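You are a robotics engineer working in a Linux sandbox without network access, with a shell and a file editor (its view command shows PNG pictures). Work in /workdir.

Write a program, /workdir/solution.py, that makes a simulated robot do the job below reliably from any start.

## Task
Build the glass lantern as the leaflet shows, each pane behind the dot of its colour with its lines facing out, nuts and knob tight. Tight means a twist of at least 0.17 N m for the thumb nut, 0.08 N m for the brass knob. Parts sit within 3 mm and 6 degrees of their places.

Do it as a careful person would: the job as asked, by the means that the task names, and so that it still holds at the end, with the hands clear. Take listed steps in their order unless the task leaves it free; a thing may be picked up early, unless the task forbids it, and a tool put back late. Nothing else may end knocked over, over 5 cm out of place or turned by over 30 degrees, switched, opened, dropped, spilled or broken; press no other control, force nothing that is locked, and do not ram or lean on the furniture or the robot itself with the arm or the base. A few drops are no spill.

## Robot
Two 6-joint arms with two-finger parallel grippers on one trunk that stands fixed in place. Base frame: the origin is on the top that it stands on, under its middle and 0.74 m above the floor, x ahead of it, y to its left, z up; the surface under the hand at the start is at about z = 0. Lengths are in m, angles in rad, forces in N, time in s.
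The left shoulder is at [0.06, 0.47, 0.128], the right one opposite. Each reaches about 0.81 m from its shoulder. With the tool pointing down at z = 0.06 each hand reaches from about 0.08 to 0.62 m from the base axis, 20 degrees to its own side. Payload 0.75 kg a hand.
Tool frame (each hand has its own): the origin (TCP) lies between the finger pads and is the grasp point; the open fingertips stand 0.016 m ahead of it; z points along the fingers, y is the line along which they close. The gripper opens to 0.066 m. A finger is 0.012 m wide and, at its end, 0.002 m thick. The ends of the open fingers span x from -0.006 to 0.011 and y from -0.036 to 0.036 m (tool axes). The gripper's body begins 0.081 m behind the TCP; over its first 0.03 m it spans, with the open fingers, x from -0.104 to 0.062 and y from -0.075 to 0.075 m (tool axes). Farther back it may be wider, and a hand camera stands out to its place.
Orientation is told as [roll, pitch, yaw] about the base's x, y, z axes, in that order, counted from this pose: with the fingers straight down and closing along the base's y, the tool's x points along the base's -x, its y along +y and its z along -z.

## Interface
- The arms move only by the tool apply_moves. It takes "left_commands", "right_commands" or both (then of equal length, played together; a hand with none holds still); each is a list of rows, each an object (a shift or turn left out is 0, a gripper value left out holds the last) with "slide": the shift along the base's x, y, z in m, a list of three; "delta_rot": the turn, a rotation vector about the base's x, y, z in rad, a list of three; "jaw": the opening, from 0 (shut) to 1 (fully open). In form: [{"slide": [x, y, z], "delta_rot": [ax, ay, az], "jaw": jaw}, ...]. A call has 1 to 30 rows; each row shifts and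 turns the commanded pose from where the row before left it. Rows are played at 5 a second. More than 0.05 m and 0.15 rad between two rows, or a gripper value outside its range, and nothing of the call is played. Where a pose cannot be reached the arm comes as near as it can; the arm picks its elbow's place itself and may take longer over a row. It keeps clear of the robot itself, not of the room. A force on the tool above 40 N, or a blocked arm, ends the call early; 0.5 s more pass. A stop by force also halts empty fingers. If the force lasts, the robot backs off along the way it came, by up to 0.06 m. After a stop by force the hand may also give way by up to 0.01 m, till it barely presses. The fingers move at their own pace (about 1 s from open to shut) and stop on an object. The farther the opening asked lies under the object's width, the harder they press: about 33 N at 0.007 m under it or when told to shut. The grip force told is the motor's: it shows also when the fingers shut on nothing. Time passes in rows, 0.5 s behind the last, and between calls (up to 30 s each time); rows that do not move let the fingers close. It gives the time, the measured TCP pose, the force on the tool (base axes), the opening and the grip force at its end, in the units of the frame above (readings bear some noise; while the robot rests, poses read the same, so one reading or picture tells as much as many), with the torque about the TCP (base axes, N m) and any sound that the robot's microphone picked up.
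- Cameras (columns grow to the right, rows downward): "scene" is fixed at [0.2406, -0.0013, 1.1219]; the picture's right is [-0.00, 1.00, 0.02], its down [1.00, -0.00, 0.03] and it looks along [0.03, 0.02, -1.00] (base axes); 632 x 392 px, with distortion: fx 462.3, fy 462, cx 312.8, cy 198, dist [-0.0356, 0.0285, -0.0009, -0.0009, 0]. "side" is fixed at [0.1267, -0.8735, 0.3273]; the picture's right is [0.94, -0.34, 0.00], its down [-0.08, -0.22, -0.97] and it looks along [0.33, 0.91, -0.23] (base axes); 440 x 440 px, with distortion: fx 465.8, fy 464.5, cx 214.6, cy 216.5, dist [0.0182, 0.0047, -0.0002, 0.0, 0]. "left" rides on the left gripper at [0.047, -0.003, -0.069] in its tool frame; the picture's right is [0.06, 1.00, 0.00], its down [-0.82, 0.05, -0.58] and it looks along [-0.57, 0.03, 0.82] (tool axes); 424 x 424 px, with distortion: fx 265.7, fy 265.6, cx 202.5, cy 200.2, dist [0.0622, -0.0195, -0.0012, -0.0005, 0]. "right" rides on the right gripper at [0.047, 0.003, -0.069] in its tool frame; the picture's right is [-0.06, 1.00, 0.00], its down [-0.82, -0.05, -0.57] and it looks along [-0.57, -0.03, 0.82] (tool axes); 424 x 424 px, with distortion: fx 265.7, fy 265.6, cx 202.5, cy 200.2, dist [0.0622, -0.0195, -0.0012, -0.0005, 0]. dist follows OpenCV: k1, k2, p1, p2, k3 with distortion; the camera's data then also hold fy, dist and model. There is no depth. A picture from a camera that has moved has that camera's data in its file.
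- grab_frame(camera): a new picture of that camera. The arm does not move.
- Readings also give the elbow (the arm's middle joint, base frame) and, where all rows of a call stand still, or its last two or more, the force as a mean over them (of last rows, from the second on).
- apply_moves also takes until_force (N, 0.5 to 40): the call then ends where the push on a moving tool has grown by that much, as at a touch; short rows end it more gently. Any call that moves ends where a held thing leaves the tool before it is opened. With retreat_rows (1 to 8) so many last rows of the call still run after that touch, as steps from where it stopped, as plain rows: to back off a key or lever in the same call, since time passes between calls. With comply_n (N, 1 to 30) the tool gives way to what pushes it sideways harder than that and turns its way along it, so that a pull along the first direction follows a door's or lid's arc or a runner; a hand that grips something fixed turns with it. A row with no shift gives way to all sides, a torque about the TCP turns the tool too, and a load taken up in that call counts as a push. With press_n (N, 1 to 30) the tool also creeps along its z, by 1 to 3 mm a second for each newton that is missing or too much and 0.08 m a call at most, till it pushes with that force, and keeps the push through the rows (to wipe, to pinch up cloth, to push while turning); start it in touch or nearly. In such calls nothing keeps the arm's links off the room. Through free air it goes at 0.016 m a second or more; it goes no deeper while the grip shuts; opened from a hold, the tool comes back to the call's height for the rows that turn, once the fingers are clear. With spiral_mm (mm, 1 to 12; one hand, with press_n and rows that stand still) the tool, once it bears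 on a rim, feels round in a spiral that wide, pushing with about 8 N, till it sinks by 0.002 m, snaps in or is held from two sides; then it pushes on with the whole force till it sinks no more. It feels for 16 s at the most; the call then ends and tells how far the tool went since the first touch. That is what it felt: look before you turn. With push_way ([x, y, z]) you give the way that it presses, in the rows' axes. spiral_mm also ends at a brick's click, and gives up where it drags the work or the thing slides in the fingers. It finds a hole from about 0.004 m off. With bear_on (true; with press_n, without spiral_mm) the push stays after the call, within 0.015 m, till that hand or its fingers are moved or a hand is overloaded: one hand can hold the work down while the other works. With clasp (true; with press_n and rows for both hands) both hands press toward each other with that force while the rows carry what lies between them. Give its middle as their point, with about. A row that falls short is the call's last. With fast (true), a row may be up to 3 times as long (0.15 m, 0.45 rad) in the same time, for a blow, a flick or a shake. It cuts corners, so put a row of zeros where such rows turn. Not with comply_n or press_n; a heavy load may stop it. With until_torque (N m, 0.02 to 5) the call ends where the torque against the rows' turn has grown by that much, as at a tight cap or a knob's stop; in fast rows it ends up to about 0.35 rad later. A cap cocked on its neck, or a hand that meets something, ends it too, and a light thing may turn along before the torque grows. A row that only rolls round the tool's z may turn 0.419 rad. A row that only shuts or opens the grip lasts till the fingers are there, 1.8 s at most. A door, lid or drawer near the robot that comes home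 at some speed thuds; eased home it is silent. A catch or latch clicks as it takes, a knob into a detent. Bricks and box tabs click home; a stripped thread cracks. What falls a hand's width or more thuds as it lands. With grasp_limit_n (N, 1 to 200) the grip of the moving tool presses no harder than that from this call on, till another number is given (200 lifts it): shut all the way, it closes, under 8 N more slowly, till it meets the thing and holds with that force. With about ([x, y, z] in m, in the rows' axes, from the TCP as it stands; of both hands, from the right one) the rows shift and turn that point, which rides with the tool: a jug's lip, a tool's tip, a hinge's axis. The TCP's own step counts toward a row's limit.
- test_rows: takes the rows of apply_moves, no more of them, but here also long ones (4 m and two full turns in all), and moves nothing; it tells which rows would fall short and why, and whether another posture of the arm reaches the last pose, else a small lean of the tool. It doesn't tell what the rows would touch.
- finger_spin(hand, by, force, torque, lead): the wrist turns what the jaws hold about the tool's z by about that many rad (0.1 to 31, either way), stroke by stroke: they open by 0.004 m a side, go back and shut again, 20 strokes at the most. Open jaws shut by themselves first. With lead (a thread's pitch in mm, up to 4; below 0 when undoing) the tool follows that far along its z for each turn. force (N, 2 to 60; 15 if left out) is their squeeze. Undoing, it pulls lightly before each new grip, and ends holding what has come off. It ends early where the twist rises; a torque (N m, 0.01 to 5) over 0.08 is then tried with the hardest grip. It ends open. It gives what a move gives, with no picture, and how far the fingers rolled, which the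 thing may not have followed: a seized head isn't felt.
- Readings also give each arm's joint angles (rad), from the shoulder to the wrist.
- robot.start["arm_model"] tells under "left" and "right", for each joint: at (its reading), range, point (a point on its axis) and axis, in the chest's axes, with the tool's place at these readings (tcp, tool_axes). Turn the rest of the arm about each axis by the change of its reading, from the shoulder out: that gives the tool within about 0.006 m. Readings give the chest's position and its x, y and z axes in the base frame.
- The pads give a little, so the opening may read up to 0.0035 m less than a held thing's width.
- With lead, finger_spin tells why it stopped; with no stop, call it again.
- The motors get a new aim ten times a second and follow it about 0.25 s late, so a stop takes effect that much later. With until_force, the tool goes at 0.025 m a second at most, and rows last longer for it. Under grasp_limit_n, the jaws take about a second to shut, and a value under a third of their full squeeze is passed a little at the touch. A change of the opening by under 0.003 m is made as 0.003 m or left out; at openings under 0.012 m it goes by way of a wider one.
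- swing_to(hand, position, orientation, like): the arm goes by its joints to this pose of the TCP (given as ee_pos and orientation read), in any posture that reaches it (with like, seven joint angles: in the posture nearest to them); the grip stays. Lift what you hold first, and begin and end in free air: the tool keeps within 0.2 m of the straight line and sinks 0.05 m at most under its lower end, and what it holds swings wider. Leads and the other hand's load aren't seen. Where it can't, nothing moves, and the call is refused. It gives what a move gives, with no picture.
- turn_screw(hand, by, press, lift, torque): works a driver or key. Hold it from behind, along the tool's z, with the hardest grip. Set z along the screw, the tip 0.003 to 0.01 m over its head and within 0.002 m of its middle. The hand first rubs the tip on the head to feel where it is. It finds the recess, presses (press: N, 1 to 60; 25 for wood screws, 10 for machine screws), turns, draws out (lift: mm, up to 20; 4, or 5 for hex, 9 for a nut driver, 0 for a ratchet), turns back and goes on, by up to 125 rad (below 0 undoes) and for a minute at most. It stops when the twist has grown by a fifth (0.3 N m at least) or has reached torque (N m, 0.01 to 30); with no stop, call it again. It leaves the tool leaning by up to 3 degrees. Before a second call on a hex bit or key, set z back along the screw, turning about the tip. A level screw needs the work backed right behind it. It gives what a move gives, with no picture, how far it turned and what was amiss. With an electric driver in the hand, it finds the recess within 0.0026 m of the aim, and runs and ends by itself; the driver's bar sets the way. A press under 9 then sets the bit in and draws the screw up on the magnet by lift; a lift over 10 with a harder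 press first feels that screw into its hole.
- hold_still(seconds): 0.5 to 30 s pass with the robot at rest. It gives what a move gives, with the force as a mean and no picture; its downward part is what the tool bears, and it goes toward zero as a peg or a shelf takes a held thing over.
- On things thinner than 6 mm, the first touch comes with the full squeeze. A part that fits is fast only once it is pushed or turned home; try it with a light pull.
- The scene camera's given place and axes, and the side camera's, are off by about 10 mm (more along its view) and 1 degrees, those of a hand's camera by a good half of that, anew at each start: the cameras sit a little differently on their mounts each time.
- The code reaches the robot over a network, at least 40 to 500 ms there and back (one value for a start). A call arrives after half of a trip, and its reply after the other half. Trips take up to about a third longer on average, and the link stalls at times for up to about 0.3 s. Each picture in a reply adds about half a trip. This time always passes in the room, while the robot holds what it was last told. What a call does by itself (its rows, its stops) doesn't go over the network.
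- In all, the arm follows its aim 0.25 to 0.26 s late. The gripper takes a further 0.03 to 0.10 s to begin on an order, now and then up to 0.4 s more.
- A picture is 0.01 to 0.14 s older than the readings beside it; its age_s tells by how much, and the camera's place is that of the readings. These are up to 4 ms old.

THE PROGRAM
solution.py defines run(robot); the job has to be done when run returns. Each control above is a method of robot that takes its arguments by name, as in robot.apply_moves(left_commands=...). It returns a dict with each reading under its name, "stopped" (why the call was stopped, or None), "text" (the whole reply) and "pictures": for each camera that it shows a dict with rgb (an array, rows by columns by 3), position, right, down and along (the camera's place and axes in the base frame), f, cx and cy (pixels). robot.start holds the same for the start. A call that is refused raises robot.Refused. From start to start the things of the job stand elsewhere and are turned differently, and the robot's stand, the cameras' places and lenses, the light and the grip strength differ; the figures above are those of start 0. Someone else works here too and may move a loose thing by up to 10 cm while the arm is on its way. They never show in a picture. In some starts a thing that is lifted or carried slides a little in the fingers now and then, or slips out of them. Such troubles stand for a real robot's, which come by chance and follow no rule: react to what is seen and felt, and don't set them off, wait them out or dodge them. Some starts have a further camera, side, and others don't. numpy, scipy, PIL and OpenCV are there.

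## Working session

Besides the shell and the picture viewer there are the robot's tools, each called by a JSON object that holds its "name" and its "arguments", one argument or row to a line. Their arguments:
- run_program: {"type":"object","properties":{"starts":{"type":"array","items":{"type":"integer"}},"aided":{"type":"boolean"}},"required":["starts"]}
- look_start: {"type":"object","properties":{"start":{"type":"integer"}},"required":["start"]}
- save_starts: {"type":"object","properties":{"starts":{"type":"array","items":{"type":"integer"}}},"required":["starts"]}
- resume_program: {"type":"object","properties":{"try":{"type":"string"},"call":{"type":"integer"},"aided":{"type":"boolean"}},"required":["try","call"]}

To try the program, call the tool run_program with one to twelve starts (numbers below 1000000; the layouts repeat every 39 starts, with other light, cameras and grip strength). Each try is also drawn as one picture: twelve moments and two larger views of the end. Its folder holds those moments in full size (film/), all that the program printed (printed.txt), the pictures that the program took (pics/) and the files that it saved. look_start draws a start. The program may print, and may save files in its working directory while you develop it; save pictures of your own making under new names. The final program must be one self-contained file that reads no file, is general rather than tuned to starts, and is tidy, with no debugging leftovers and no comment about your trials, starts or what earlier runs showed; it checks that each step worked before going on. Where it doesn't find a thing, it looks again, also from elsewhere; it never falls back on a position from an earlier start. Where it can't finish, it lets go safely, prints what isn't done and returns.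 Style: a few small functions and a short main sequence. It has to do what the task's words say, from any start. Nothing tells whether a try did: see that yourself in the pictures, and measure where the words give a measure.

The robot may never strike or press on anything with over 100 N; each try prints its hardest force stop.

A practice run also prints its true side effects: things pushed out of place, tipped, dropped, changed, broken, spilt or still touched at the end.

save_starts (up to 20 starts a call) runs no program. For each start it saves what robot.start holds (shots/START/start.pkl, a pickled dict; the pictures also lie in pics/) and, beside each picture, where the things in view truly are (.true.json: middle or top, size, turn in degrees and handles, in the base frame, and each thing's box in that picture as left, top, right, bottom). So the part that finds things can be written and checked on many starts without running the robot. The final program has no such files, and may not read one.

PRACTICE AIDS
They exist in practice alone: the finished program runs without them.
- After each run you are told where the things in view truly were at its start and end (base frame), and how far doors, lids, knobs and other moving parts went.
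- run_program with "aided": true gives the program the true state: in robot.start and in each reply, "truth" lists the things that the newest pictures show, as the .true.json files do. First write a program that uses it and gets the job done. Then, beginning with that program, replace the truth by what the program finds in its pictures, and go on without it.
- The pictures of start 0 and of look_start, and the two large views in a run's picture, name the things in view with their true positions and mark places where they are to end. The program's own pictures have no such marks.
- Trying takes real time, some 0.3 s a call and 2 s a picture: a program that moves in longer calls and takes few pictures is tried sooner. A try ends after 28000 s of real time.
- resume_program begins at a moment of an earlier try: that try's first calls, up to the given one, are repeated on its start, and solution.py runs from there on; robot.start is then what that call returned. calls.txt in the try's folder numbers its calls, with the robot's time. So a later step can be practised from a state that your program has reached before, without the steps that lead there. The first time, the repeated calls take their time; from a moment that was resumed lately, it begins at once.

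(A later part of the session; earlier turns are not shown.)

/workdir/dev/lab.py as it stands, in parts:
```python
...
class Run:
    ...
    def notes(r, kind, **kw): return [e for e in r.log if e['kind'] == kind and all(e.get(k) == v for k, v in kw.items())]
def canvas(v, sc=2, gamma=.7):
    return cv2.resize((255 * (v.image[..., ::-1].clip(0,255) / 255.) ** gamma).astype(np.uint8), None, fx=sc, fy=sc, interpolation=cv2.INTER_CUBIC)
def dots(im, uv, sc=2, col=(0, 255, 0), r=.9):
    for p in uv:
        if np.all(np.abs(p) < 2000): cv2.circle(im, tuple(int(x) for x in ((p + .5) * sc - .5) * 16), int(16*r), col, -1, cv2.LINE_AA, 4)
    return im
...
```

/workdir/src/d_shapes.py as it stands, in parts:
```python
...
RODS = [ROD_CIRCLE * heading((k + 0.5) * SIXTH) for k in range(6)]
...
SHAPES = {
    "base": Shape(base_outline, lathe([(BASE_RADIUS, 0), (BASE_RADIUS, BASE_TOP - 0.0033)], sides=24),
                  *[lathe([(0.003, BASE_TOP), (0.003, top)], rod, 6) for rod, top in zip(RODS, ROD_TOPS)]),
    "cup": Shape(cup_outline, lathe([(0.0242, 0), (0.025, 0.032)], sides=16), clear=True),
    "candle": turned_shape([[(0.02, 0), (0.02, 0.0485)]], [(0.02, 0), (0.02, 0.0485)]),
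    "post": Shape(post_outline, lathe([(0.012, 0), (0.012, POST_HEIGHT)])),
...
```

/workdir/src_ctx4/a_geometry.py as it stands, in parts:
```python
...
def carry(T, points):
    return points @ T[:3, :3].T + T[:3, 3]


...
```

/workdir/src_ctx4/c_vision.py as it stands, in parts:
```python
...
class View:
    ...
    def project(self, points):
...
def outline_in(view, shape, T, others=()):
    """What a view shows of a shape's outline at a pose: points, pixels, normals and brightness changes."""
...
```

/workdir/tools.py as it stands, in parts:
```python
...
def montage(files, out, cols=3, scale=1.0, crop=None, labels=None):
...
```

```bash
cd /workdir; cat src/j_build.py dev/hooks.py dev/dev.py dev/lab.py
```

```text
# ---------------------------------------------------------------- building

Seat = collections.namedtuple("Seat", "name kind anchor local entry colour", defaults=[None])
LEVER = {"pane": 0.029, "ring": ROD_CIRCLE, "post": 0.015}
PROBES = [np.zeros(3)] * 2 + [r * heading(a * np.pi / 2) for r in (1, 2) for a in (1, 3, 0, 2, 0.5, 2.5, 1.5, 3.5)]


def seats_of(dots):
    """The leaflet's steps after the first: which part goes where, and how far above its seat its guide begins."""
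    eaves = BASE_TOP + POST_HEIGHT
    roof = eaves + RING_HEIGHT
    return ([Seat("cup", "cup", "base", pose(BASE_TOP * Z), 0.005), Seat("candle", "candle", "base", pose(0.0255 * Z), 0.0265)]
            + [Seat("post %d" % (k + 1), "post", "base", upright(RODS[k] + BASE_TOP * Z, (k + 3.5) * SIXTH), ROD_TOPS[k] - BASE_TOP)
               for k in range(6)]
            + [Seat(colour + " pane", "pane", "base", upright(PANE_CIRCLE * heading(k * SIXTH) + RAIL_TOP * Z, (k - 1.5) * SIXTH),
                    eaves - RAIL_TOP, colour) for k, colour in enumerate(dots)]
            + [Seat("top ring", "ring", "base", pose(eaves * Z), max(ROD_TOPS) - eaves)]
            + [Seat("thumb nut %d" % (k // 2 + 1), "nut", "base", pose(RODS[k] + roof * Z), ROD_TOPS[k] - roof) for k in (1, 3, 5)]
            + [Seat("cap", "cap", "ring", pose(0.0032 * Z), 0.0048), Seat("knob", "knob", "cap", pose(0.0366 * Z), 0.008)])


def locate(bench, seat, view=None):
    """Where a seat is, corrected by a view if one is given."""
    anchor = bench.seated(seat.anchor)[0]
    if view:
        see_lantern(bench, view)
        if anchor.kind == "cap":
            see_standing(bench, view, anchor)
    return anchor.pose @ seat.local


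def fetch(bench, seat):
    """Takes the part for a seat, by way of a place on the table if no one arm can do it. Gives the part."""
    def best_way(parts):
        ways = [plan(bench, part, locate(bench, seat), seat.entry + 0.012, seat.kind in THREADS) for part in parts]
        return min(ways, key=lambda way: way.cost)

    parts = [part for part in bench.loose(seat.kind) if part.colour == seat.colour]
    if not parts:
        raise Trouble("no %s was found" % seat.kind)
    way = best_way(parts)
    if not way.arm and not HANDLING[seat.kind].turns:
        owner = bench.nearer_arm(locate(bench, seat))
        part = min(parts, key=lambda part: owner.span(part.pose[:3, 3]))
        mover = bench.nearer_arm(part.pose)
        shift_part(bench, part, lambda spots: 30 * (owner.span(spots) - 0.555).clip(0) + 5 * (mover.span(spots) - 0.555).clip(0),
                   lambda spot: best_way([Part(part.kind, spot)]).arm)
        way = best_way([part])
    if not way.arm:
        raise Trouble("no arm can bring the %s to its place" % seat.kind)
    way.part.seat = seat._replace(local=seat.local @ inv(locate(bench, seat)) @ way.seat)
    if bench.builder is not way.arm:
        travel(bench, way.arm, way.arm.within_reach(lifted(way.seat @ way.hold, seat.entry + 0.04)), opening=OPEN)
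        see_lantern(bench, snap(way.arm), 0.008)
        bench.builder = way.arm
    take(bench, way)
    return way.part


def see_offset(bench, arm):
    """Takes a picture, and gives the held part's shift and turn from its seat."""
    view = snap(arm)
    see_held(bench, view, arm)
    return offset_of(arm.held, locate(bench, arm.held.seat, view))


def over_seat(bench, arm, height, aside=np.zeros(3)):
    """The tool pose that has the held part at a height over its seat."""
    seat = arm.held.seat
    return carrying(arm, locate(bench, seat) @ pose(aside), height, seat.entry)


def hover(bench, arm):
    travel(bench, arm, over_seat(bench, arm, arm.held.seat.entry + 0.025))
    see_offset(bench, arm)


def line_up(bench, arm, probe):
    """Brings the held part just over the mouth of its guide, till the picture shows it there. Gives the gap."""
    seat, play = arm.held.seat, HANDLING[arm.held.kind].play
    aside = 1.4 * play * probe
    for attempt in range(12):
        arm.go(*[over_seat(bench, arm, seat.entry + height, aside) for height in (0.012, 0.004)], stride=0.004)
        shift, turn = see_offset(bench, arm)
        miss = norm((shift - aside)[:2] * ([0.6, 1] if seat.kind == "pane" else 1)) + 0.5 * abs(turn) * LEVER.get(seat.kind, 0)
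        if miss < play * (1 + attempt / 8):
            break
    return shift[2] - seat.entry


def height_held(bench, arm):
    see_held(bench, snap(arm), arm)
    return offset_of(arm.held, locate(bench, arm.held.seat))[0][2]


def insert(bench, arm):
    """Finds the mouth of the guide with the held part, and lowers the part to its seat."""
    seat = arm.held.seat
    hover(bench, arm)
    for probe in PROBES:
        sink(arm, line_up(bench, arm, probe) + 0.009)
        height = height_held(bench, arm)
        if height < seat.entry - 0.003:
            break
    else:
        raise Trouble("the %s does not go in" % seat.name)
    for extra in (0.002, 0.006, 0.012):
        heights = np.linspace(height - 0.003, -extra, 4 + int(abs(height) / 0.005))
        arm.follow([over_seat(bench, arm, h) for h in heights], learn=0)
        height = height_held(bench, arm)
        if height < 0.0015:
            return


def see_seated(bench, view, part):
    """Measures a part in its guide; gives its height over its seat and the share of its outline that was found."""
    seat = locate(bench, part.seat, view)
    part.pose = lifted(seat, offset_of(part, seat)[0][2])
    frame = upright(part.pose[:3, 3], bearing((part.pose - view.pose)[:3, 3]))
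    loose = 0.002 if part.kind in ("cup", "candle", "cap") else FIXED
    freedom = [loose, 0.001, 0.003, FIXED, FIXED, 0.05 if HANDLING[part.kind].turns else FIXED]
    part.pose, share = refit(bench, view, part, freedom, frame, [0, 0, 0.008], [part.pose])
    return offset_of(part, seat)[0][2], share


def leave(bench, arm, part):
    """Draws the open hand off a part, and checks that the part sits on its seat."""
    rise(arm, 0.045)
    height, share = see_seated(bench, snap(arm), part)
    if share < 0.6 * LOOKS[part.kind].share or height > 0.005:
        part.seated = False
        raise Trouble("the %s is not in its place" % part.seat.name)
    if part.kind != "cap":
        part.pose = locate(bench, part.seat)


# ---------------------------------------------------------------- screwing

Thread = collections.namedtuple("Thread", "torque push")
THREADS = {"nut": Thread(0.3, 4), "knob": Thread(0.15, 18)}
WRIST_STIFFNESS = 10.4


def stroke_for(bench, arm, T):
    """The turn about the upright that winds the wrist back from a pose, and the free stroke from there."""
    angles = np.linspace(-2.7, 2.7, 37) - arm.readings_for(T)[5]
    free = [gap(hand(T @ upright(0 * Z, angle), 0.04), bench.fixtures) > 0.012 for angle in angles]
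    runs = [[angle for angle, _ in run] for clear, run in itertools.groupby(zip(angles, free), lambda x: x[1]) if clear]
    if not runs:
        raise Trouble("the hand has no room to turn")
    longest = max(runs, key=len)
    return -longest[0], longest[-1] - longest[0]


def roll(arm, angle, push, **options):
    """Turns the wrist alone, clockwise, while the arm pushes down so many newtons; tells whether nothing stopped it."""
    aims = np.tile(arm.q + friction(arm.q)[0] + push * give(arm.q), (2 + int(abs(angle) / 0.14), 1))
    aims[:, 5] += np.linspace(0, angle, len(aims))
    return arm.play(aims, **options)


def tighten(arm, thread):
    """Turns on in small steps till the twist is reached; tells whether it was."""
    roll(arm, 0, thread.push, pause=3)
    for _ in range(12):
        lacking = thread.torque - arm.reply[arm.side + "_wrist_torque"][2]
        if lacking < 0:
            return True
        if not arm.play([arm.aim + np.eye(6)[5] * (0.004 + lacking / WRIST_STIFFNESS)], pause=3):
            break
    return False


def is_caught(bench, arm):
    """Whether the thread holds the part down against a light pull."""
    arm.relax()
    start, low = arm.tcp, see_offset(bench, arm)[0][2]
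    for pull in (0.003, 0.006, 0.009):
        arm.follow([lifted(start, pull)] * 3, learn=0)
        if see_offset(bench, arm)[0][2] > low + 0.0015:
            return False
        if (arm.tcp - start)[2, 3] > 0.003:
            break
    arm.follow([start] * 3, learn=0)
    return True


def start_thread(bench, arm):
    """Sets the held part on its thread and gives it a first turn."""
    part = arm.held
    back, stroke = stroke_for(bench, arm, over_seat(bench, arm, 0))
    part.seat = part.seat._replace(local=part.seat.local @ upright(0 * Z, back))
    hover(bench, arm)
    for probe in PROBES[:10]:
        sink(arm, line_up(bench, arm, probe) + 0.006)
        wound = arm.q[5]
        roll(arm, stroke, 4, until_torque=0.15)
        if is_caught(bench, arm):
            return
        roll(arm, wound - arm.q[5], 0)
    raise Trouble("the %s does not take its thread" % part.seat.name)


def fasten(bench, arm, part):
    """Turns a part down its thread, stroke by stroke, till it is tight."""
    thread = THREADS[part.kind]
    for _ in range(30):
        seat = locate(bench, part.seat)
        back, stroke = stroke_for(bench, arm, seat @ hold_of(part.kind, 0))
        part.pose, hold = lifted(seat, offset_of(part, seat)[0][2]), hold_of(part.kind, back)
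        if norm((part.pose @ hold - arm.tcp)[:3, 3]) > 0.02:
            travel(bench, arm, lifted(part.pose @ hold, 0.03), opening=0.045)
            see_seated(bench, snap(arm), part)
        close_in(bench, arm, part, hold, (0.003, 0, 0, 0), see_seated, 33)
        tight = not roll(arm, stroke, thread.push, until_torque=thread.torque / 2) and tighten(arm, thread)
        arm.relax()
        let_go(arm)
        if tight:
            return
    raise Trouble("the %s does not get tight" % part.seat.name)


# ---------------------------------------------------------------- the job

def install(bench, seat):
    """Brings a part to its seat and checks it there; takes up the work where an earlier attempt left it."""
    part = next((part for part in bench.seated(seat.kind) if part.seat.name == seat.name), None)
    if not part:
        part = next((arm.held for arm in bench.arms if arm.held), None) or fetch(bench, seat)
        (start_thread if seat.kind in THREADS else insert)(bench, bench.builder)
        let_go(bench.builder)
        part.seated = True
    if seat.kind in THREADS:
        fasten(bench, bench.builder, part)
    leave(bench, bench.builder, part)


def recover(bench):
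    """Gets the hands clear after a mishap and, unless a part is still in hand, looks over the table anew."""
    for arm in bench.arms:
        arm.relax()
        if arm.held and (arm.held.seated or not is_holding(arm, arm.held.kind)):
            arm.held = None
        if arm.tcp[2, 3] < 0.22:
            if not arm.held:
                arm.jaws(min(OPEN, arm.opening + 0.012))
            rise(arm, 0.23 - arm.tcp[2, 3])
    for arm in bench.arms:
        if arm.held and not (arm.held.seat and arm is bench.builder):
            put_away(bench, arm)
    if bench.dots and not any(arm.held for arm in bench.arms):
        take_stock(bench)


def persist(bench, step, *arguments):
    """Tries a step, and tries again after a mishap."""
    for attempt in range(4):
        try:
            if attempt:
                recover(bench)
            return step(bench, *arguments)
        except Trouble as trouble:
            print("Trouble:", trouble)
    raise Trouble("too many mishaps")


def withdraw(bench):
    """Stands whatever is still in hand on the table, and parks both arms."""
    for arm in bench.arms:
        if arm.held:
            put_away(bench, arm)
        park(bench, arm)


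def run(robot):
    bench, undone = Bench(robot), ["everything"]
    try:
        persist(bench, place_base)
        undone = [seat.name for seat in seats_of(bench.dots)]
        for seat in seats_of(bench.dots):
            persist(bench, install, seat)
            undone.remove(seat.name)
    except Trouble:
        print("Not done:", ", ".join(undone))
    try:
        persist(bench, withdraw)
    except Trouble:
        print("Not done: the hands are not parked")


# ================================================================ DEV
import pickle, base64, traceback, time, copy, zlib
np.set_printoptions(precision=4, suppress=True, linewidth=170)
LOG = []; REPLIES = []; CALLS = [0]
MM = np.array([1e3, 1e3, 1e3, 57.3, 57.3, 57.3])


class Proxy:
    def __init__(s, robot):
        s._r = robot; s.start = robot.start; s.Refused = robot.Refused

    def __getattr__(s, name):
        if name.startswith('__'): raise AttributeError(name)
        f = getattr(s._r, name)

        def call(**kw):
            r = f(**kw); CALLS[0] += 1
            q = dict(r); q['pictures'] = {k: dict(p, rgb=cv2.imencode('.png', p['rgb'])[1]) for k, p in (r.get('pictures') or {}).items()}
            REPLIES.append((CALLS[0], name, kw, q))
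            if r.get('stopped'): print('  [%d] STOP' % CALLS[0], name, r['stopped'])
            return r
        return call


def note(kind, **kw):
    LOG.append(dict(kind=kind, call=CALLS[0], **kw))


def dump(robot):
    pickle.dump(dict(log=LOG, replies=REPLIES, start=dict(robot.start)), open('log.pkl', 'wb'))


def truth(robot, word):
    return [(np.array(t['centre']), np.radians(t['yaw']), t['name']) for t in robot.start['truth'] if word in t['name']]


class _P(pickle.Pickler):
    def persistent_id(s, o):
        if isinstance(o, Proxy): return 'robot'
        if isinstance(o, type) and o.__name__ in ('Arm', 'Part', 'View', 'Bench', 'Solid', 'Shape') and globals().get(o.__name__) is o: return 'class ' + o.__name__
        if isinstance(o, np.ndarray) and o.size > 20000: return 'none'
        return None


def checkpoint(name, state):
    import io
    f = io.BytesIO(); _P(f).dump(state); note('checkpoint', name=name, blob=zlib.compress(f.getvalue()))
    print('== checkpoint', name, 'call', CALLS[0])


def restore(robot, blob):
    import io
    u = pickle.Unpickler(io.BytesIO(zlib.decompress(blob)))
    u.persistent_load = lambda k: robot if k == 'robot' else None if k == 'none' else globals()[k[6:]]
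    return u.load()


import sys as _sys
SKIP = globals().get('SKIP', ())
_O = {k: globals()[k] for k in 'run snap refit line_up plan spot_base read_table roll tighten is_caught lane_for install shift_part study_base see_seated leave recover close_in'.split()}


def err(G, T):
    return (np.r_[T[:3, 3] - G[:3, 3], six_of(T @ inv(G))[3:]] * MM).round(1)


def force(a):
    return np.round(a.reply[a.side + '_ft_force'], 1)


def snap(arm):
    v = _O['snap'](arm); note('view', tag=_sys._getframe(1).f_code.co_name, side=arm.side, q=arm.q, pose=v.pose, tcp=arm.tcp, opening=arm.opening); v.entry = LOG[-1]
    return v


def refit(bench, view, part, *a, **k):
    T, share = _O['refit'](bench, view, part, *a, **k); f = _sys._getframe(2)
    while f.f_code.co_name in ('see_seated', 'locate', 'see_offset', '<lambda>'): f = f.f_back
    tag = _sys._getframe(1).f_code.co_name[4:] + '/' + f.f_code.co_name
    n = len(outline_in(view, part.shape, T, solids_of(p for p in bench.parts if p is not part))[0])
    note('fit', tag=tag, what=part.kind, T0=part.pose, T=T, share=share, n=n, view=view.entry, args=a, parts=[(p.kind, p.pose) for p in bench.parts if p is not part])
    print('  %d fit %s %s %.2f n%d' % (CALLS[0], tag, part.kind, share, n), *err(part.pose, T))
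    return T, share


def spot_base(view, guess):
    T, share, H = _O['spot_base'](view, guess); print('  %d spot %.2f' % (CALLS[0], share), *err(guess, T), 'at', T[:2, 3].round(3))
    note('fit', tag='spot', what='base', T0=guess, T=T, share=share, n=0, view=view.entry, parts=[])
    return T, share, H


def study_base(bench):
    _O['study_base'](bench); print('%d STUDIED' % CALLS[0], bench.base.pose[:2, 3], '%.0f' % np.degrees(bearing(bench.base.pose[:3, 0])), bench.dots)
    note('cal', cal=[(a.offsets, a.mount, a.bracket) for a in bench.arms], base=bench.base.pose)


def read_table(bench, survey):
    t = time.time()
    note('survey', views=[v.entry for v in survey.views], seated=[(p.kind, p.pose, p.colour) for p in bench.parts if p.seated]); e = LOG[-1]
    _O['read_table'](bench, survey)
    e['found'] = [(p.kind, p.pose, p.colour) for p in bench.parts if not p.seated]
    print('%d STOCK' % CALLS[0], {k: len(bench.loose(k)) + len(bench.seated(k)) - l.count for k, l in LOOKS.items() if len(bench.loose(k)) + len(bench.seated(k)) != l.count} or 'complete', '%.0fs' % (time.time() - t),
          *['%s(%d,%d,%d)' % (p.kind, *p.pose[:3, 3] * 1e3) for p in bench.parts if not p.seated and p.kind not in ('post', 'pane')])


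def line_up(bench, arm, probe):
    h = _O['line_up'](bench, arm, probe); seat = arm.held.seat; S = locate(bench, seat); s, t = offset_of(arm.held, S)
    print('  %d LINED probe' % CALLS[0], probe[:2].round(1), 'off', ((s - Z * seat.entry) * 1e3).round(2), 'turn %.1f' % np.degrees(t), 'tilt', err(S, arm.held.pose)[3:5], force(arm))
    return h


def plan(bench, part, *a):
    t = time.time(); w = _O['plan'](bench, part, *a)
    if w.arm: print('  %d plan %s %s %s cost %.2f lean %.2f q5 %.2f -> %.2f  (%.1fs)' % (CALLS[0], part.kind, part.colour or '', w.arm.side, w.cost, w.hold[2, 0], w.arm.joints(part.pose @ w.hold)[5], w.arm.joints(w.seat @ w.hold)[5], time.time() - t))
    else: print('  %d plan none' % CALLS[0], part.kind)
    return w


def roll(arm, angle, push, **k):
    q, T = arm.q, arm.tcp; ok = _O['roll'](arm, angle, push, **k)
    print('  %d roll %.2f did %.2f' % (CALLS[0], angle, arm.q[5] - q[5]), 'moved', ((arm.tcp - T)[:3, 3] * 1e3).round(1), 'torque %.2f' % arm.reply[arm.side + '_wrist_torque'][2], force(arm), arm.opening)
    return ok


def tighten(arm, thread):
    q = arm.q; ok = _O['tighten'](arm, thread)
    print('  %d TIGHT' % CALLS[0], ok, 'turned %.3f torque %.2f' % (arm.q[5] - q[5], arm.reply[arm.side + '_wrist_torque'][2]), force(arm))
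    return ok


def is_caught(bench, arm):
    ok = _O['is_caught'](bench, arm); print('  %d CAUGHT' % CALLS[0], ok, (offset_of(arm.held, locate(bench, arm.held.seat))[0] * 1e3).round(1))
    return ok


def close_in(bench, arm, part, hold, *a):
    try: _O['close_in'](bench, arm, part, hold, *a)
    finally: print('  %d grip %s opening %.4f' % (CALLS[0], part.kind, arm.opening), 'off', *err(np.eye(4), inv(part.pose @ hold) @ arm.tcp)[:3], 'h %.1f' % (offset_of(part, locate(bench, part.seat))[0][2] * 1e3) if part.seated else '')


def see_seated(bench, view, part):
    h, share = _O['see_seated'](bench, view, part)
    if _sys._getframe(1).f_code.co_name == 'leave':
        s, t = offset_of(part, locate(bench, part.seat)); print('%d RESULT' % CALLS[0], part.seat.name, (s * 1e3).round(1), '%.1f deg, share %.2f' % (np.degrees(t), share))
    return h, share


def lane_for(bench):
    l = _O['lane_for'](bench); print('%d LANE' % CALLS[0], l[0, :2].round(3), l[10, :2].round(3), l[-1, :2].round(3), 'over %.3f -> %.3f' % (overreach(bench, l[0]), overreach(bench, l[-1])), 'room %.3f' % (bench.room(l, *[p for p in bench.parts if p.pose[2, 3] < .006]).min() - BASE_RADIUS))
    return l


def shift_part(bench, part, *a):
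    p = part.pose[:2, 3].copy(); _O['shift_part'](bench, part, *a); print('%d SHIFTED' % CALLS[0], part.kind, p.round(3), part.pose[:2, 3].round(3))


def install(bench, seat):
    if seat.kind in SKIP: return
    print('%d ----' % CALLS[0], seat.name); _O['install'](bench, seat)


def recover(bench):
    print('%d RECOVER' % CALLS[0]); _O['recover'](bench)


def run(robot):
    robot = Proxy(robot)
    try: _O['run'](robot)
    except Exception: traceback.print_exc(file=_sys.stdout, limit=-4)
    dump(robot)
    print('%d END' % CALLS[0], ' ' * 1500)
import pickle, glob, numpy as np, cv2, sys
import solution as s
from solution import *
from tools import *
np.set_printoptions(precision=4, suppress=True, linewidth=170)
MM = np.array([1e3, 1e3, 1e3, 57.3, 57.3, 57.3])
class Run:
    def __init__(r, d):
        G = pickle.load(open(glob.glob(f'runs/{d}*/log.pkl')[0] if not d.endswith('.pkl') else d, 'rb')) if 'start' not in d else pickle.load(open(f'runs/{d}/log.pkl','rb'))
        r.log = G['log']; r.start = G['start']; r.replies = {n: (name, kw, q) for n, name, kw, q in G['replies']}
    def picture(r, call):
        p = dict(list(r.replies[call][2]['pictures'].values())[0]); p['rgb'] = cv2.imdecode(p['rgb'], 1); return p
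    def notes(r, kind, **kw): return [e for e in r.log if e['kind'] == kind and all(e.get(k) == v for k, v in kw.items())]
def canvas(v, sc=2, gamma=.7):
    return cv2.resize((255 * (v.image[..., ::-1].clip(0,255) / 255.) ** gamma).astype(np.uint8), None, fx=sc, fy=sc, interpolation=cv2.INTER_CUBIC)
def dots(im, uv, sc=2, col=(0, 255, 0), r=.9):
    for p in uv:
        if np.all(np.abs(p) < 2000): cv2.circle(im, tuple(int(x) for x in ((p + .5) * sc - .5) * 16), int(16*r), col, -1, cv2.LINE_AA, 4)
    return im
def overlay(v, shape, T, sc=2, im=None, col=(0,255,0)):
    return dots(canvas(v, sc) if im is None else im, outline_in(v, shape, T)[1], sc, col)
def zoom(v, centre, half, size=400, gamma=.7, marks=()):
    c = v.project(np.array(centre)); k = size / (2 * half)
    A = np.array([[k, 0, size / 2 - k * c[0]], [0, k, size / 2 - k * c[1]]])
    im = cv2.warpAffine((255 * (v.image[..., ::-1].clip(0,255) / 255.) ** gamma).astype(np.uint8), A, (size, size), flags=cv2.INTER_CUBIC)
    for uv, col in zip(marks, [(0,255,0),(255,0,255),(255,255,0)]):
        for p in uv @ A[:, :2].T + A[:, 2]:
            if np.all(np.abs(p) < 2000): cv2.circle(im, tuple(int(x) for x in p * 16), 18, col, -1, cv2.LINE_AA, 4)
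    return im
def Vw(r,e):
    v=View(r.picture(e['call']));v.pose=e['pose'];v.blinds=fingers(e['tcp'],e['opening']);return v
def showfits(r,F,size=300,cols=5,out='tmp/m1.png',half=None):
    ims=[];labs=[]
    for f in F:
        v=Vw(r,f['view']);p=Part(f['what'],f['T']);o=solids_of([Part(*x) for x in f['parts']]);uv=outline_in(v,p.shape,p.pose,o)[1]
        al=outline_in(v,p.shape,p.pose)[1] if len(uv)<3 else uv
        lo,hi=(al.min(0),al.max(0)) if len(al) else (np.zeros(2),np.ones(2)*424);c=(lo+hi)/2;P=v.pose[:3,3]+v.rays(c[None])[0]*.1
        ims.append(zoom(v,P,half or max((hi-lo).max()*.62,25),size,marks=[uv]));labs.append('%d %s %s'%(f['call'],f['tag'],f['what']))
    montage(ims,out,cols,labels=labs)
def survey_views(r):
    cal=r.notes('cal')[0]
    class R: start=r.start
    b=Bench(R)
    for a,(o,m,br) in zip(b.arms,cal['cal']): a.offsets,a.mount,a.bracket=o,m,br
    b.base=Part('base',cal['base']); b.parts.append(b.base)
    V={}
    for e in r.notes('view'):
        v=View(r.picture(e['call'])); a=b.arms[e['side']=='right']; v.told=v.pose; v.arm=a; v.raw=e['pose']
        tcp=a.forward(a.joints(v.told@inv(a.bracket))+a.offsets); v.pose=tcp@a.mount; v.blinds=fingers(tcp,e['opening']); v.call=e['call']
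        V.setdefault(e['tag'],[]).append(v)
    return b,V
```

View /workdir/start0/pics/000_scene.png

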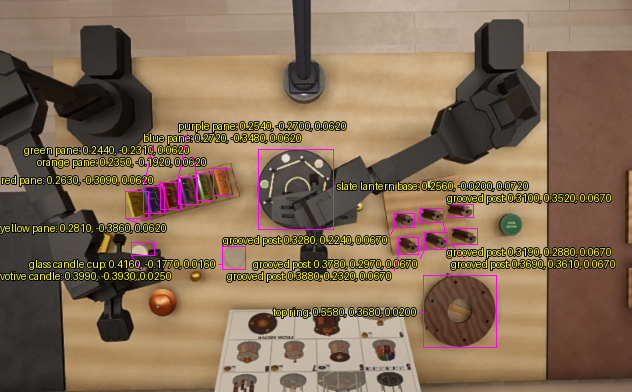

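```bash
cd /workdir; ls runs/026*; cat tmp/p.sh; cat tools.py; grep -n -E "^[0-9]+ (----|RESULT|RECOVER|END|STOCK)|Trouble|STOP" runs/026_start56/printed.txt | cut -c1-200
```

```text
runs/026_start43:
calls.txt
film
film.png
log.pkl
pics
printed.txt
solution.py

runs/026_start48:
calls.txt
film
film.png
log.pkl
pics
printed.txt
solution.py

runs/026_start56:
calls.txt
film
film.png
log.pkl
pics
printed.txt
solution.py

runs/026_start66:
calls.txt
film
film.png
log.pkl
pics
printed.txt
solution.py

runs/026_start67:
calls.txt
film
film.png
log.pkl
pics
printed.txt
solution.py

runs/026_start75:
calls.txt
film
film.png
log.pkl
pics
printed.txt
solution.py

runs/026_start76:
calls.txt
film
film.png
log.pkl
pics
printed.txt
solution.py

runs/026_start80:
calls.txt
film
film.png
log.pkl
pics
printed.txt
solution.py
p () 
{ 
    awk -v a=$2 -v b=$3 '{n=$1; gsub(/[\[\]]/,"",n); if (n+0>=a && n+0<=b) print}' runs/026_start$1/printed.txt | sed 's/(the readings.*//; s/; the commanded.*//; s/ \+/ /g; s/ -0\.0\b/ 0/g; s/ 0\.0\b/ 0/g; s/ fit / /' | cut -c1-130
}
import cv2, numpy as np, glob, json, pickle
def montage(files, out, cols=3, scale=1.0, crop=None, labels=None):
    ims=[]
    for i,f in enumerate(files):
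        im=cv2.imread(f) if isinstance(f,str) else f.copy()
        if crop: im=im[crop[1]:crop[3],crop[0]:crop[2]]
        if scale!=1: im=cv2.resize(im,None,fx=scale,fy=scale,interpolation=cv2.INTER_CUBIC if scale>1 else cv2.INTER_AREA)
        im=np.ascontiguousarray(im)
        lab=labels[i] if labels else (f.split('/')[-1] if isinstance(f,str) else str(i))
        cv2.putText(im,str(lab),(3,14),0,0.5,(0,0,0),3); cv2.putText(im,str(lab),(3,14),0,0.5,(0,255,255),1)
        ims.append(im)
    h=max(i.shape[0] for i in ims); w=max(i.shape[1] for i in ims)
    rows=(len(ims)+cols-1)//cols
    M=np.zeros((rows*h,cols*w,3),np.uint8)
    for k,im in enumerate(ims):
        r,c=divmod(k,cols); M[r*h:r*h+im.shape[0],c*w:c*w+im.shape[1]]=im
    cv2.imwrite(out,M)
def plot(series, out, w=900,h=420, cols=2):
    """series: list of (title, [(x,y),...])"""
    ims=[]
    C=[(255,0,0),(0,0,255),(0,150,0),(0,140,255),(200,0,200),(0,0,0),(150,150,0)]
    for title,S in series:
        im=np.full((h,w,3),255,np.uint8)
        X=np.concatenate([np.asarray(s[0],float) for s in S]);Y=np.concatenate([np.asarray(s[1],float) for s in S])
        x0,x1,y0,y1=X.min(),X.max()+1e-9,Y.min(),Y.max()+1e-9
        fx=lambda x:(50+(np.asarray(x)-x0)/(x1-x0)*(w-70)).astype(int); fy=lambda y:(h-25-(np.asarray(y)-y0)/(y1-y0)*(h-50)).astype(int)
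        def ticks(a,b):
            s=10**np.floor(np.log10((b-a)/5)); s*=min(k for k in(1,2,5,10) if (b-a)/(s*k)<=10)
            return np.arange(np.ceil(a/s),np.floor(b/s)+1)*s
        for t in ticks(x0,x1): cv2.line(im,(int(fx(t)),20),(int(fx(t)),h-20),(225,225,225)); cv2.putText(im,'%g'%round(t,6),(int(fx(t))-10,h-6),0,0.4,(0,0,0))
        for t in ticks(y0,y1): cv2.line(im,(45,int(fy(t))),(w-15,int(fy(t))),(225,225,225)); cv2.putText(im,'%g'%round(t,6),(2,int(fy(t))+4),0,0.4,(0,0,0))
        for k,s in enumerate(S):
            P=np.c_[fx(s[0]),fy(s[1])].astype(np.int32)
            if len(s)<3: cv2.polylines(im,[P],False,C[k%7],1,cv2.LINE_AA)
            for p in P: cv2.circle(im,(int(p[0]),int(p[1])),2,C[k%7],-1)
        cv2.putText(im,title,(60,14),0,0.5,(0,0,0)); ims.append(im)
    montage(ims,out,cols,labels=[' ']*len(ims))
17:100 STOCK complete 73s ring(472,434,15) cap(551,-333,1) candle(142,-339,0) cup(429,-25,0) nut(196,188,13) nut(192,258,14) nut(177,314,14) knob(523,-242,1)
39:213 STOCK complete 58s ring(472,434,15) cap(552,-333,0) candle(142,-339,0) cup(429,-25,0) nut(177,314,13) nut(192,258,14) nut(197,188,13) knob(523,-242,1)
40:213 ---- cup
59:240 RESULT cup [-0.3  0.5  0.1] 0.0 deg, share 0.84
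60:240 ---- candle
76:260 RESULT candle [ 0.2 -0.   0.5] 0.0 deg, share 0.90
77:260 ---- post 1
99:283 RESULT post 1 [ 0.5  0.6 -1.9] -0.5 deg, share 0.94
100:283 ---- post 2
126:309 RESULT post 2 [ 0.  -0.  -1.1] 0.3 deg, share 0.83
127:309 ---- post 3
146:329 RESULT post 3 [-0.1 -0.5 -1.4] -0.9 deg, share 0.91
147:329 ---- post 4
173:357 RESULT post 4 [ 0.4  0.  -1. ] 0.2 deg, share 0.87
174:357 ---- post 5
193:379 RESULT post 5 [-0.6  0.2 -0.6] -0.3 deg, share 0.92
194:379 ---- post 6
284:475 RESULT post 6 [ 0.1 -0.1 12.3] 0.2 deg, share 0.19
286:475 ---- red pane
307:505 RESULT red pane [-0.  -0.1 29.5] 1.0 deg, share 0.62
309:505 ---- orange pane
327:527 RESULT orange pane [0.4 1.1 1.3] 0.3 deg, share 0.83
328:527 ---- yellow pane
350:555 RESULT yellow pane [0.1 0.3 0.3] 0.0 deg, share 0.96
351:555 ---- green pane
369:577 RESULT green pane [-0.2 -0.4 -0.7] -0.2 deg, share 0.88
370:577 ---- blue pane
388:601 RESULT blue pane [-0.3 -0.8  0.2] -0.6 deg, share 0.96
389:601 ---- purple pane
407:624 RESULT purple pane [ 0.1  0.3 -2.6] 0.3 deg, share 0.77
408:624 ---- top ring
454:  [678] STOP apply_moves stopped in row 5 (left hand): the held thing left the tool; the commanded pose is now the measured one
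455:Trouble: stopped in row 5 (left hand): the held thing left the tool; the commanded pose is now the measured one
456:678 RECOVER
457:748 STOCK {'ring': -1} 12s cap(552,-333,1) nut(196,189,13) nut(176,314,14) nut(192,259,14) knob(523,-242,1)
458:748 ---- top ring
459:Trouble: no ring was found
460:748 RECOVER
461:818 STOCK {'ring': -1} 14s cap(551,-333,1) nut(176,314,14) nut(196,189,14) nut(192,259,14) knob(523,-242,0)
462:818 ---- top ring
463:Trouble: no ring was found
464:818 RECOVER
465:888 STOCK {'ring': -1} 11s cap(551,-333,1) nut(176,314,14) nut(196,189,13) nut(191,259,14) knob(523,-242,1)
466:888 ---- top ring
467:Trouble: no ring was found
469:890 END                                                                                                                                                                                             
```

```bash
cd /workdir; . tmp/p.sh; p 56 379 475
```

```text
 379 lantern/leave base 1.00 n107 -0.2 -0.2 0 0 0 0
 379 seated/leave post 0.92 n79 -0.3 -0.5 -0.3 0 0 -0.3
379 RESULT post 5 [-0.6 0.2 -0.6] -0.3 deg, share 0.92
379 ---- post 6
 379 plan post left cost 0.90 lean 0.46 q5 1.69 -> 2.45 (0.2s)
 381 standing/take post 0.87 n83 0.2 0.5 -0.7 0 0 0
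 383 standing/close_in post 0.95 n82 0 -0.1 0.5 0 0 0.1
 385 standing/close_in post 0.86 n82 -0.2 0.1 0.4 0 0 -0.4
 386 grip post opening 0.0220 off -0.5 0.1 1.8 
 388 held/take post 0.92 n72 4.2 0.3 0.1 0.4 -2.3 -0.4
 390 held/hover post 0.95 n72 0.1 0 0.4 0 0 0.9
 390 lantern/hover base 1.00 n55 0.1 0.3 0.1 0 0 0.1
 392 held/line_up post 0.93 n112 0.1 -0.1 0 0 -0.1 -0.1
 392 lantern/line_up base 1.00 n57 0.2 -0.2 0.2 0 0 0
 392 LINED probe [0. 0.] off [-0.1 0.15 0.34] turn -0.1 tilt [0.3 0.1] [ 0.8 -5.7 7.2]
 394 held/height_held post 0.96 n72 0.2 -0.2 0.1 -0.1 0 0.3
 396 held/line_up post 0.96 n71 0 0 0 0 0 0
 396 lantern/line_up base 1.00 n58 0.1 0 -0.1 0 0 0
 398 held/line_up post 0.97 n72 0 0 0 0 0 -0.2
 398 lantern/line_up base 1.00 n58 -0.1 -0.1 0 0 0 0
 398 LINED probe [0. 0.] off [-0.27 0.39 1.85] turn -0.3 tilt [0.1 0.2] [-3.2 10.7 -2.9]
 400 held/height_held post 0.96 n112 0.3 -0.5 0.1 -0.2 -0.1 0.2
 402 held/line_up post 0.96 n111 -0.1 -0.1 0 -0.1 0 0
 402 lantern/line_up base 1.00 n56 0.1 0.1 0.1 0 0 0.1
 404 held/line_up post 0.96 n111 0 0 -0.1 0 0 0.1
 404 lantern/line_up base 1.00 n61 0 0.3 0 0 0 0.1
 406 held/line_up post 0.94 n111 0.1 0 0.1 0 0 0
 406 lantern/line_up base 1.00 n55 -0.1 0.2 -0.6 0 0 0.1
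 408 held/line_up post 0.96 n112 -0.1 0 -0.1 0 0 -0.4
 408 lantern/line_up base 1.00 n61 0 -0.5 0.3 0 0 -0.1
 410 held/line_up post 0.96 n112 0 0 0 0 0 0.2
 410 lantern/line_up base 1.00 n57 0.3 0 0.3 0 0 -0.1
 410 LINED probe [0. 1.] off [-0.84 1.67 2.41] turn 0.4 tilt [-0.1 -0.1] [-6.6 21.3 -9.1]
 412 held/height_held post 0.97 n111 0.1 -0.1 0.2 -0.1 0 0.1
 414 held/line_up post 0.97 n111 0 0 0.1 0 0 0
 414 lantern/line_up base 1.00 n61 -0.2 0 -0.1 0 0 0
 416 held/line_up post 0.97 n111 -0.1 0 -0.1 0 0 -0.1
 416 lantern/line_up base 1.00 n61 0 0.2 0.1 0 0 0
 418 held/line_up post 0.97 n111 0 -0.1 0 0 0 -0.3
 418 lantern/line_up base 1.00 n61 -0.1 -0.2 -0.1 0 0 0.1
 418 LINED probe [-0. -1.] off [-0. -1.29 0.05] turn -0.2 tilt [0.4 0.1] [ -7.3 25.6 -11.8]
 420 held/height_held post 0.96 n111 0.1 -0.1 0.2 0 0 0.3
 422 held/line_up post 0.98 n112 0 0.1 -0.1 0 0 -0.2
 422 lantern/line_up base 1.00 n57 0.1 0.1 0.1 0 0 -0.1
 422 LINED probe [1. 0.] off [0.53 0.33 1.23] turn 0 tilt [ 0.1 -0.1] [-1. 2.9 1.1]
 424 held/height_held post 0.97 n111 0 -0.1 0.1 0 0 0.2
 426 held/line_up post 0.97 n111 -0.1 0 0 0 0 -0.1
 426 lantern/line_up base 1.00 n56 -0.1 -0.1 0.1 0 0 0
 428 held/line_up post 0.98 n111 0 0 0 0 0 0
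 428 lantern/line_up base 1.00 n61 0 -0.2 -0.2 0 0 0
 428 LINED probe [-1. 0.] off [-1.01 -0.16 2.7 ] turn -0.1 tilt [-0.1 -0.1] [-2.6 11.8 -3.6]
 430 held/height_held post 0.97 n111 0.1 -0.1 0 0 0 0.1
 432 held/line_up post 0.97 n111 0 0.1 0 0 0 0
 432 lantern/line_up base 1.00 n58 0.1 0.3 0 0 0 -0.1
 432 LINED probe [0.7 0.7] off [0.57 0.99 6.41] turn 0.1 tilt [-0.1 -0.2] [ 0.6 -4.6 5.4]
 434 held/height_held post 0.96 n111 0.1 -0.1 0.1 0 0 0.2
 436 held/line_up post 0.96 n71 -0.1 0 0 0 0 -0.2
 436 lantern/line_up base 1.00 n61 -0.1 -0.2 -0.1 0 0 0
 436 LINED probe [-0.7 -0.7] off [-0.45 -0.41 6.89] turn -0.2 tilt [-0.2 0.1] [-4. 9.9 -2. ]
 438 held/height_held post 0.96 n111 0.1 0 0 0 0 0.1
 440 held/line_up post 0.94 n111 0.1 -0.1 0.1 0 0 0
 440 lantern/line_up base 1.00 n56 0 -0.1 0 0 0 0
 442 held/line_up post 0.94 n112 0 0.1 -0.2 0 0 -0.4
 442 lantern/line_up base 1.00 n57 0.1 0.1 0.1 0 0 0
 444 held/line_up post 0.96 n112 0 -0.2 0 -0.1 0 0.1
 444 lantern/line_up base 1.00 n54 0 0.1 -0.2 0 0 0
 446 held/line_up post 0.96 n112 -0.4 0.2 0.1 0 0.1 -0.3
 446 lantern/line_up base 0.98 n59 -0.2 0.1 0 0 0 -0.1
 448 held/line_up post 0.97 n111 0.4 -0.2 0.2 0 -0.1 0.8
 448 lantern/line_up base 1.00 n51 0.1 -0.2 0.3 0 0 0
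 450 held/line_up post 0.97 n111 0 0 -0.1 0 0 -0.2
 450 lantern/line_up base 0.98 n63 0 -0.1 -0.3 0 0 0
 452 held/line_up post 0.97 n111 0 0 0 0 0 0.2
 452 lantern/line_up base 1.00 n51 0.1 0 0.1 0 0 0
 454 held/line_up post 0.93 n112 0 -0.1 -0.1 -0.1 0 -0.3
 454 lantern/line_up base 1.00 n61 -0.2 0.3 -0.1 0 0 0
 456 held/line_up post 0.96 n111 0 0 0.1 0 0 0.1
 456 lantern/line_up base 1.00 n57 -0.1 -0.3 0.1 0 0 -0.1
 456 LINED probe [-0.7 0.7] off [-1.47 1.05 2.4 ] turn 0.2 tilt [-0.2 -0.1] [-5.7 18. -8.4]
 458 held/height_held post 0.97 n111 0.2 -0.1 0.2 0 -0.1 0.2
 460 held/line_up post 0.95 n112 0.1 0 -0.1 0 0 -0.1
 460 lantern/line_up base 1.00 n63 0.3 0 -0.1 0 0 0.1
 462 held/line_up post 0.95 n112 0 0.1 0 0.1 0 0.1
 462 lantern/line_up base 1.00 n57 0.1 -0.1 0.2 0 0 0
 464 held/line_up post 0.95 n112 0 -0.1 -0.1 0 0 0
 464 lantern/line_up base 1.00 n61 -0.2 0.2 -0.4 0 0 0.1
 464 LINED probe [ 0.7 -0.7] off [ 0.49 -0.27 1.21] turn -0.1 tilt [0.2 0. ] [ -6.1 22.6 -10.2]
 466 held/height_held post 0.93 n112 0.5 -0.3 0 -0.1 -0.2 0.1
 468 held/height_held post 0.00 n83 0 0 0 0 0 0
 470 held/height_held post 0.01 n86 0 0 0 0 0 0
 472 held/height_held post 0.01 n88 0 0 0 0 0 0
 475 lantern/leave base 0.82 n90 0 -0.5 0.3 0 0 -0.2
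 475 seated/leave post 0.19 n79 0 0.1 0.4 0 0 0.2
475 RESULT post 6 [ 0.1 -0.1 12.3] 0.2 deg, share 0.19
475 ---- red pane
 475 plan pane red right cost 0.53 lean 0.00 q5 -2.56 -> -0.31 (0.1s)
```

```bash
cd /workdir; cat > tmp/a.py <<'E'
from dev.lab import *
r=Run('026_start56')
F=[f for f in r.notes('fit') if f['call'] in (392,394,422,466,468) and f['what']=='post']
ims=[]
for f in F[:5]:
    v=Vw(r,f['view']); im=canvas(v,1.5)
    dots(im,outline_in(v,SHAPES['post'],f['T'])[1],1.5,r=.6)
    b=[p for p in f['parts'] if p[0]=='base'][0][1]
    rod=carry(b,np.array([RODS[5]+z*Z for z in (.02,.05,.08,.11,.143)]))
    dots(im,v.project(rod),1.5,(255,0,255),1.2)
    ims.append(im)
montage(ims[:4]+ims[4:],'tmp/m1.png',3,labels=[f['call'] for f in F])
E
./py tmp/a.py
```

```text
(no output)
```

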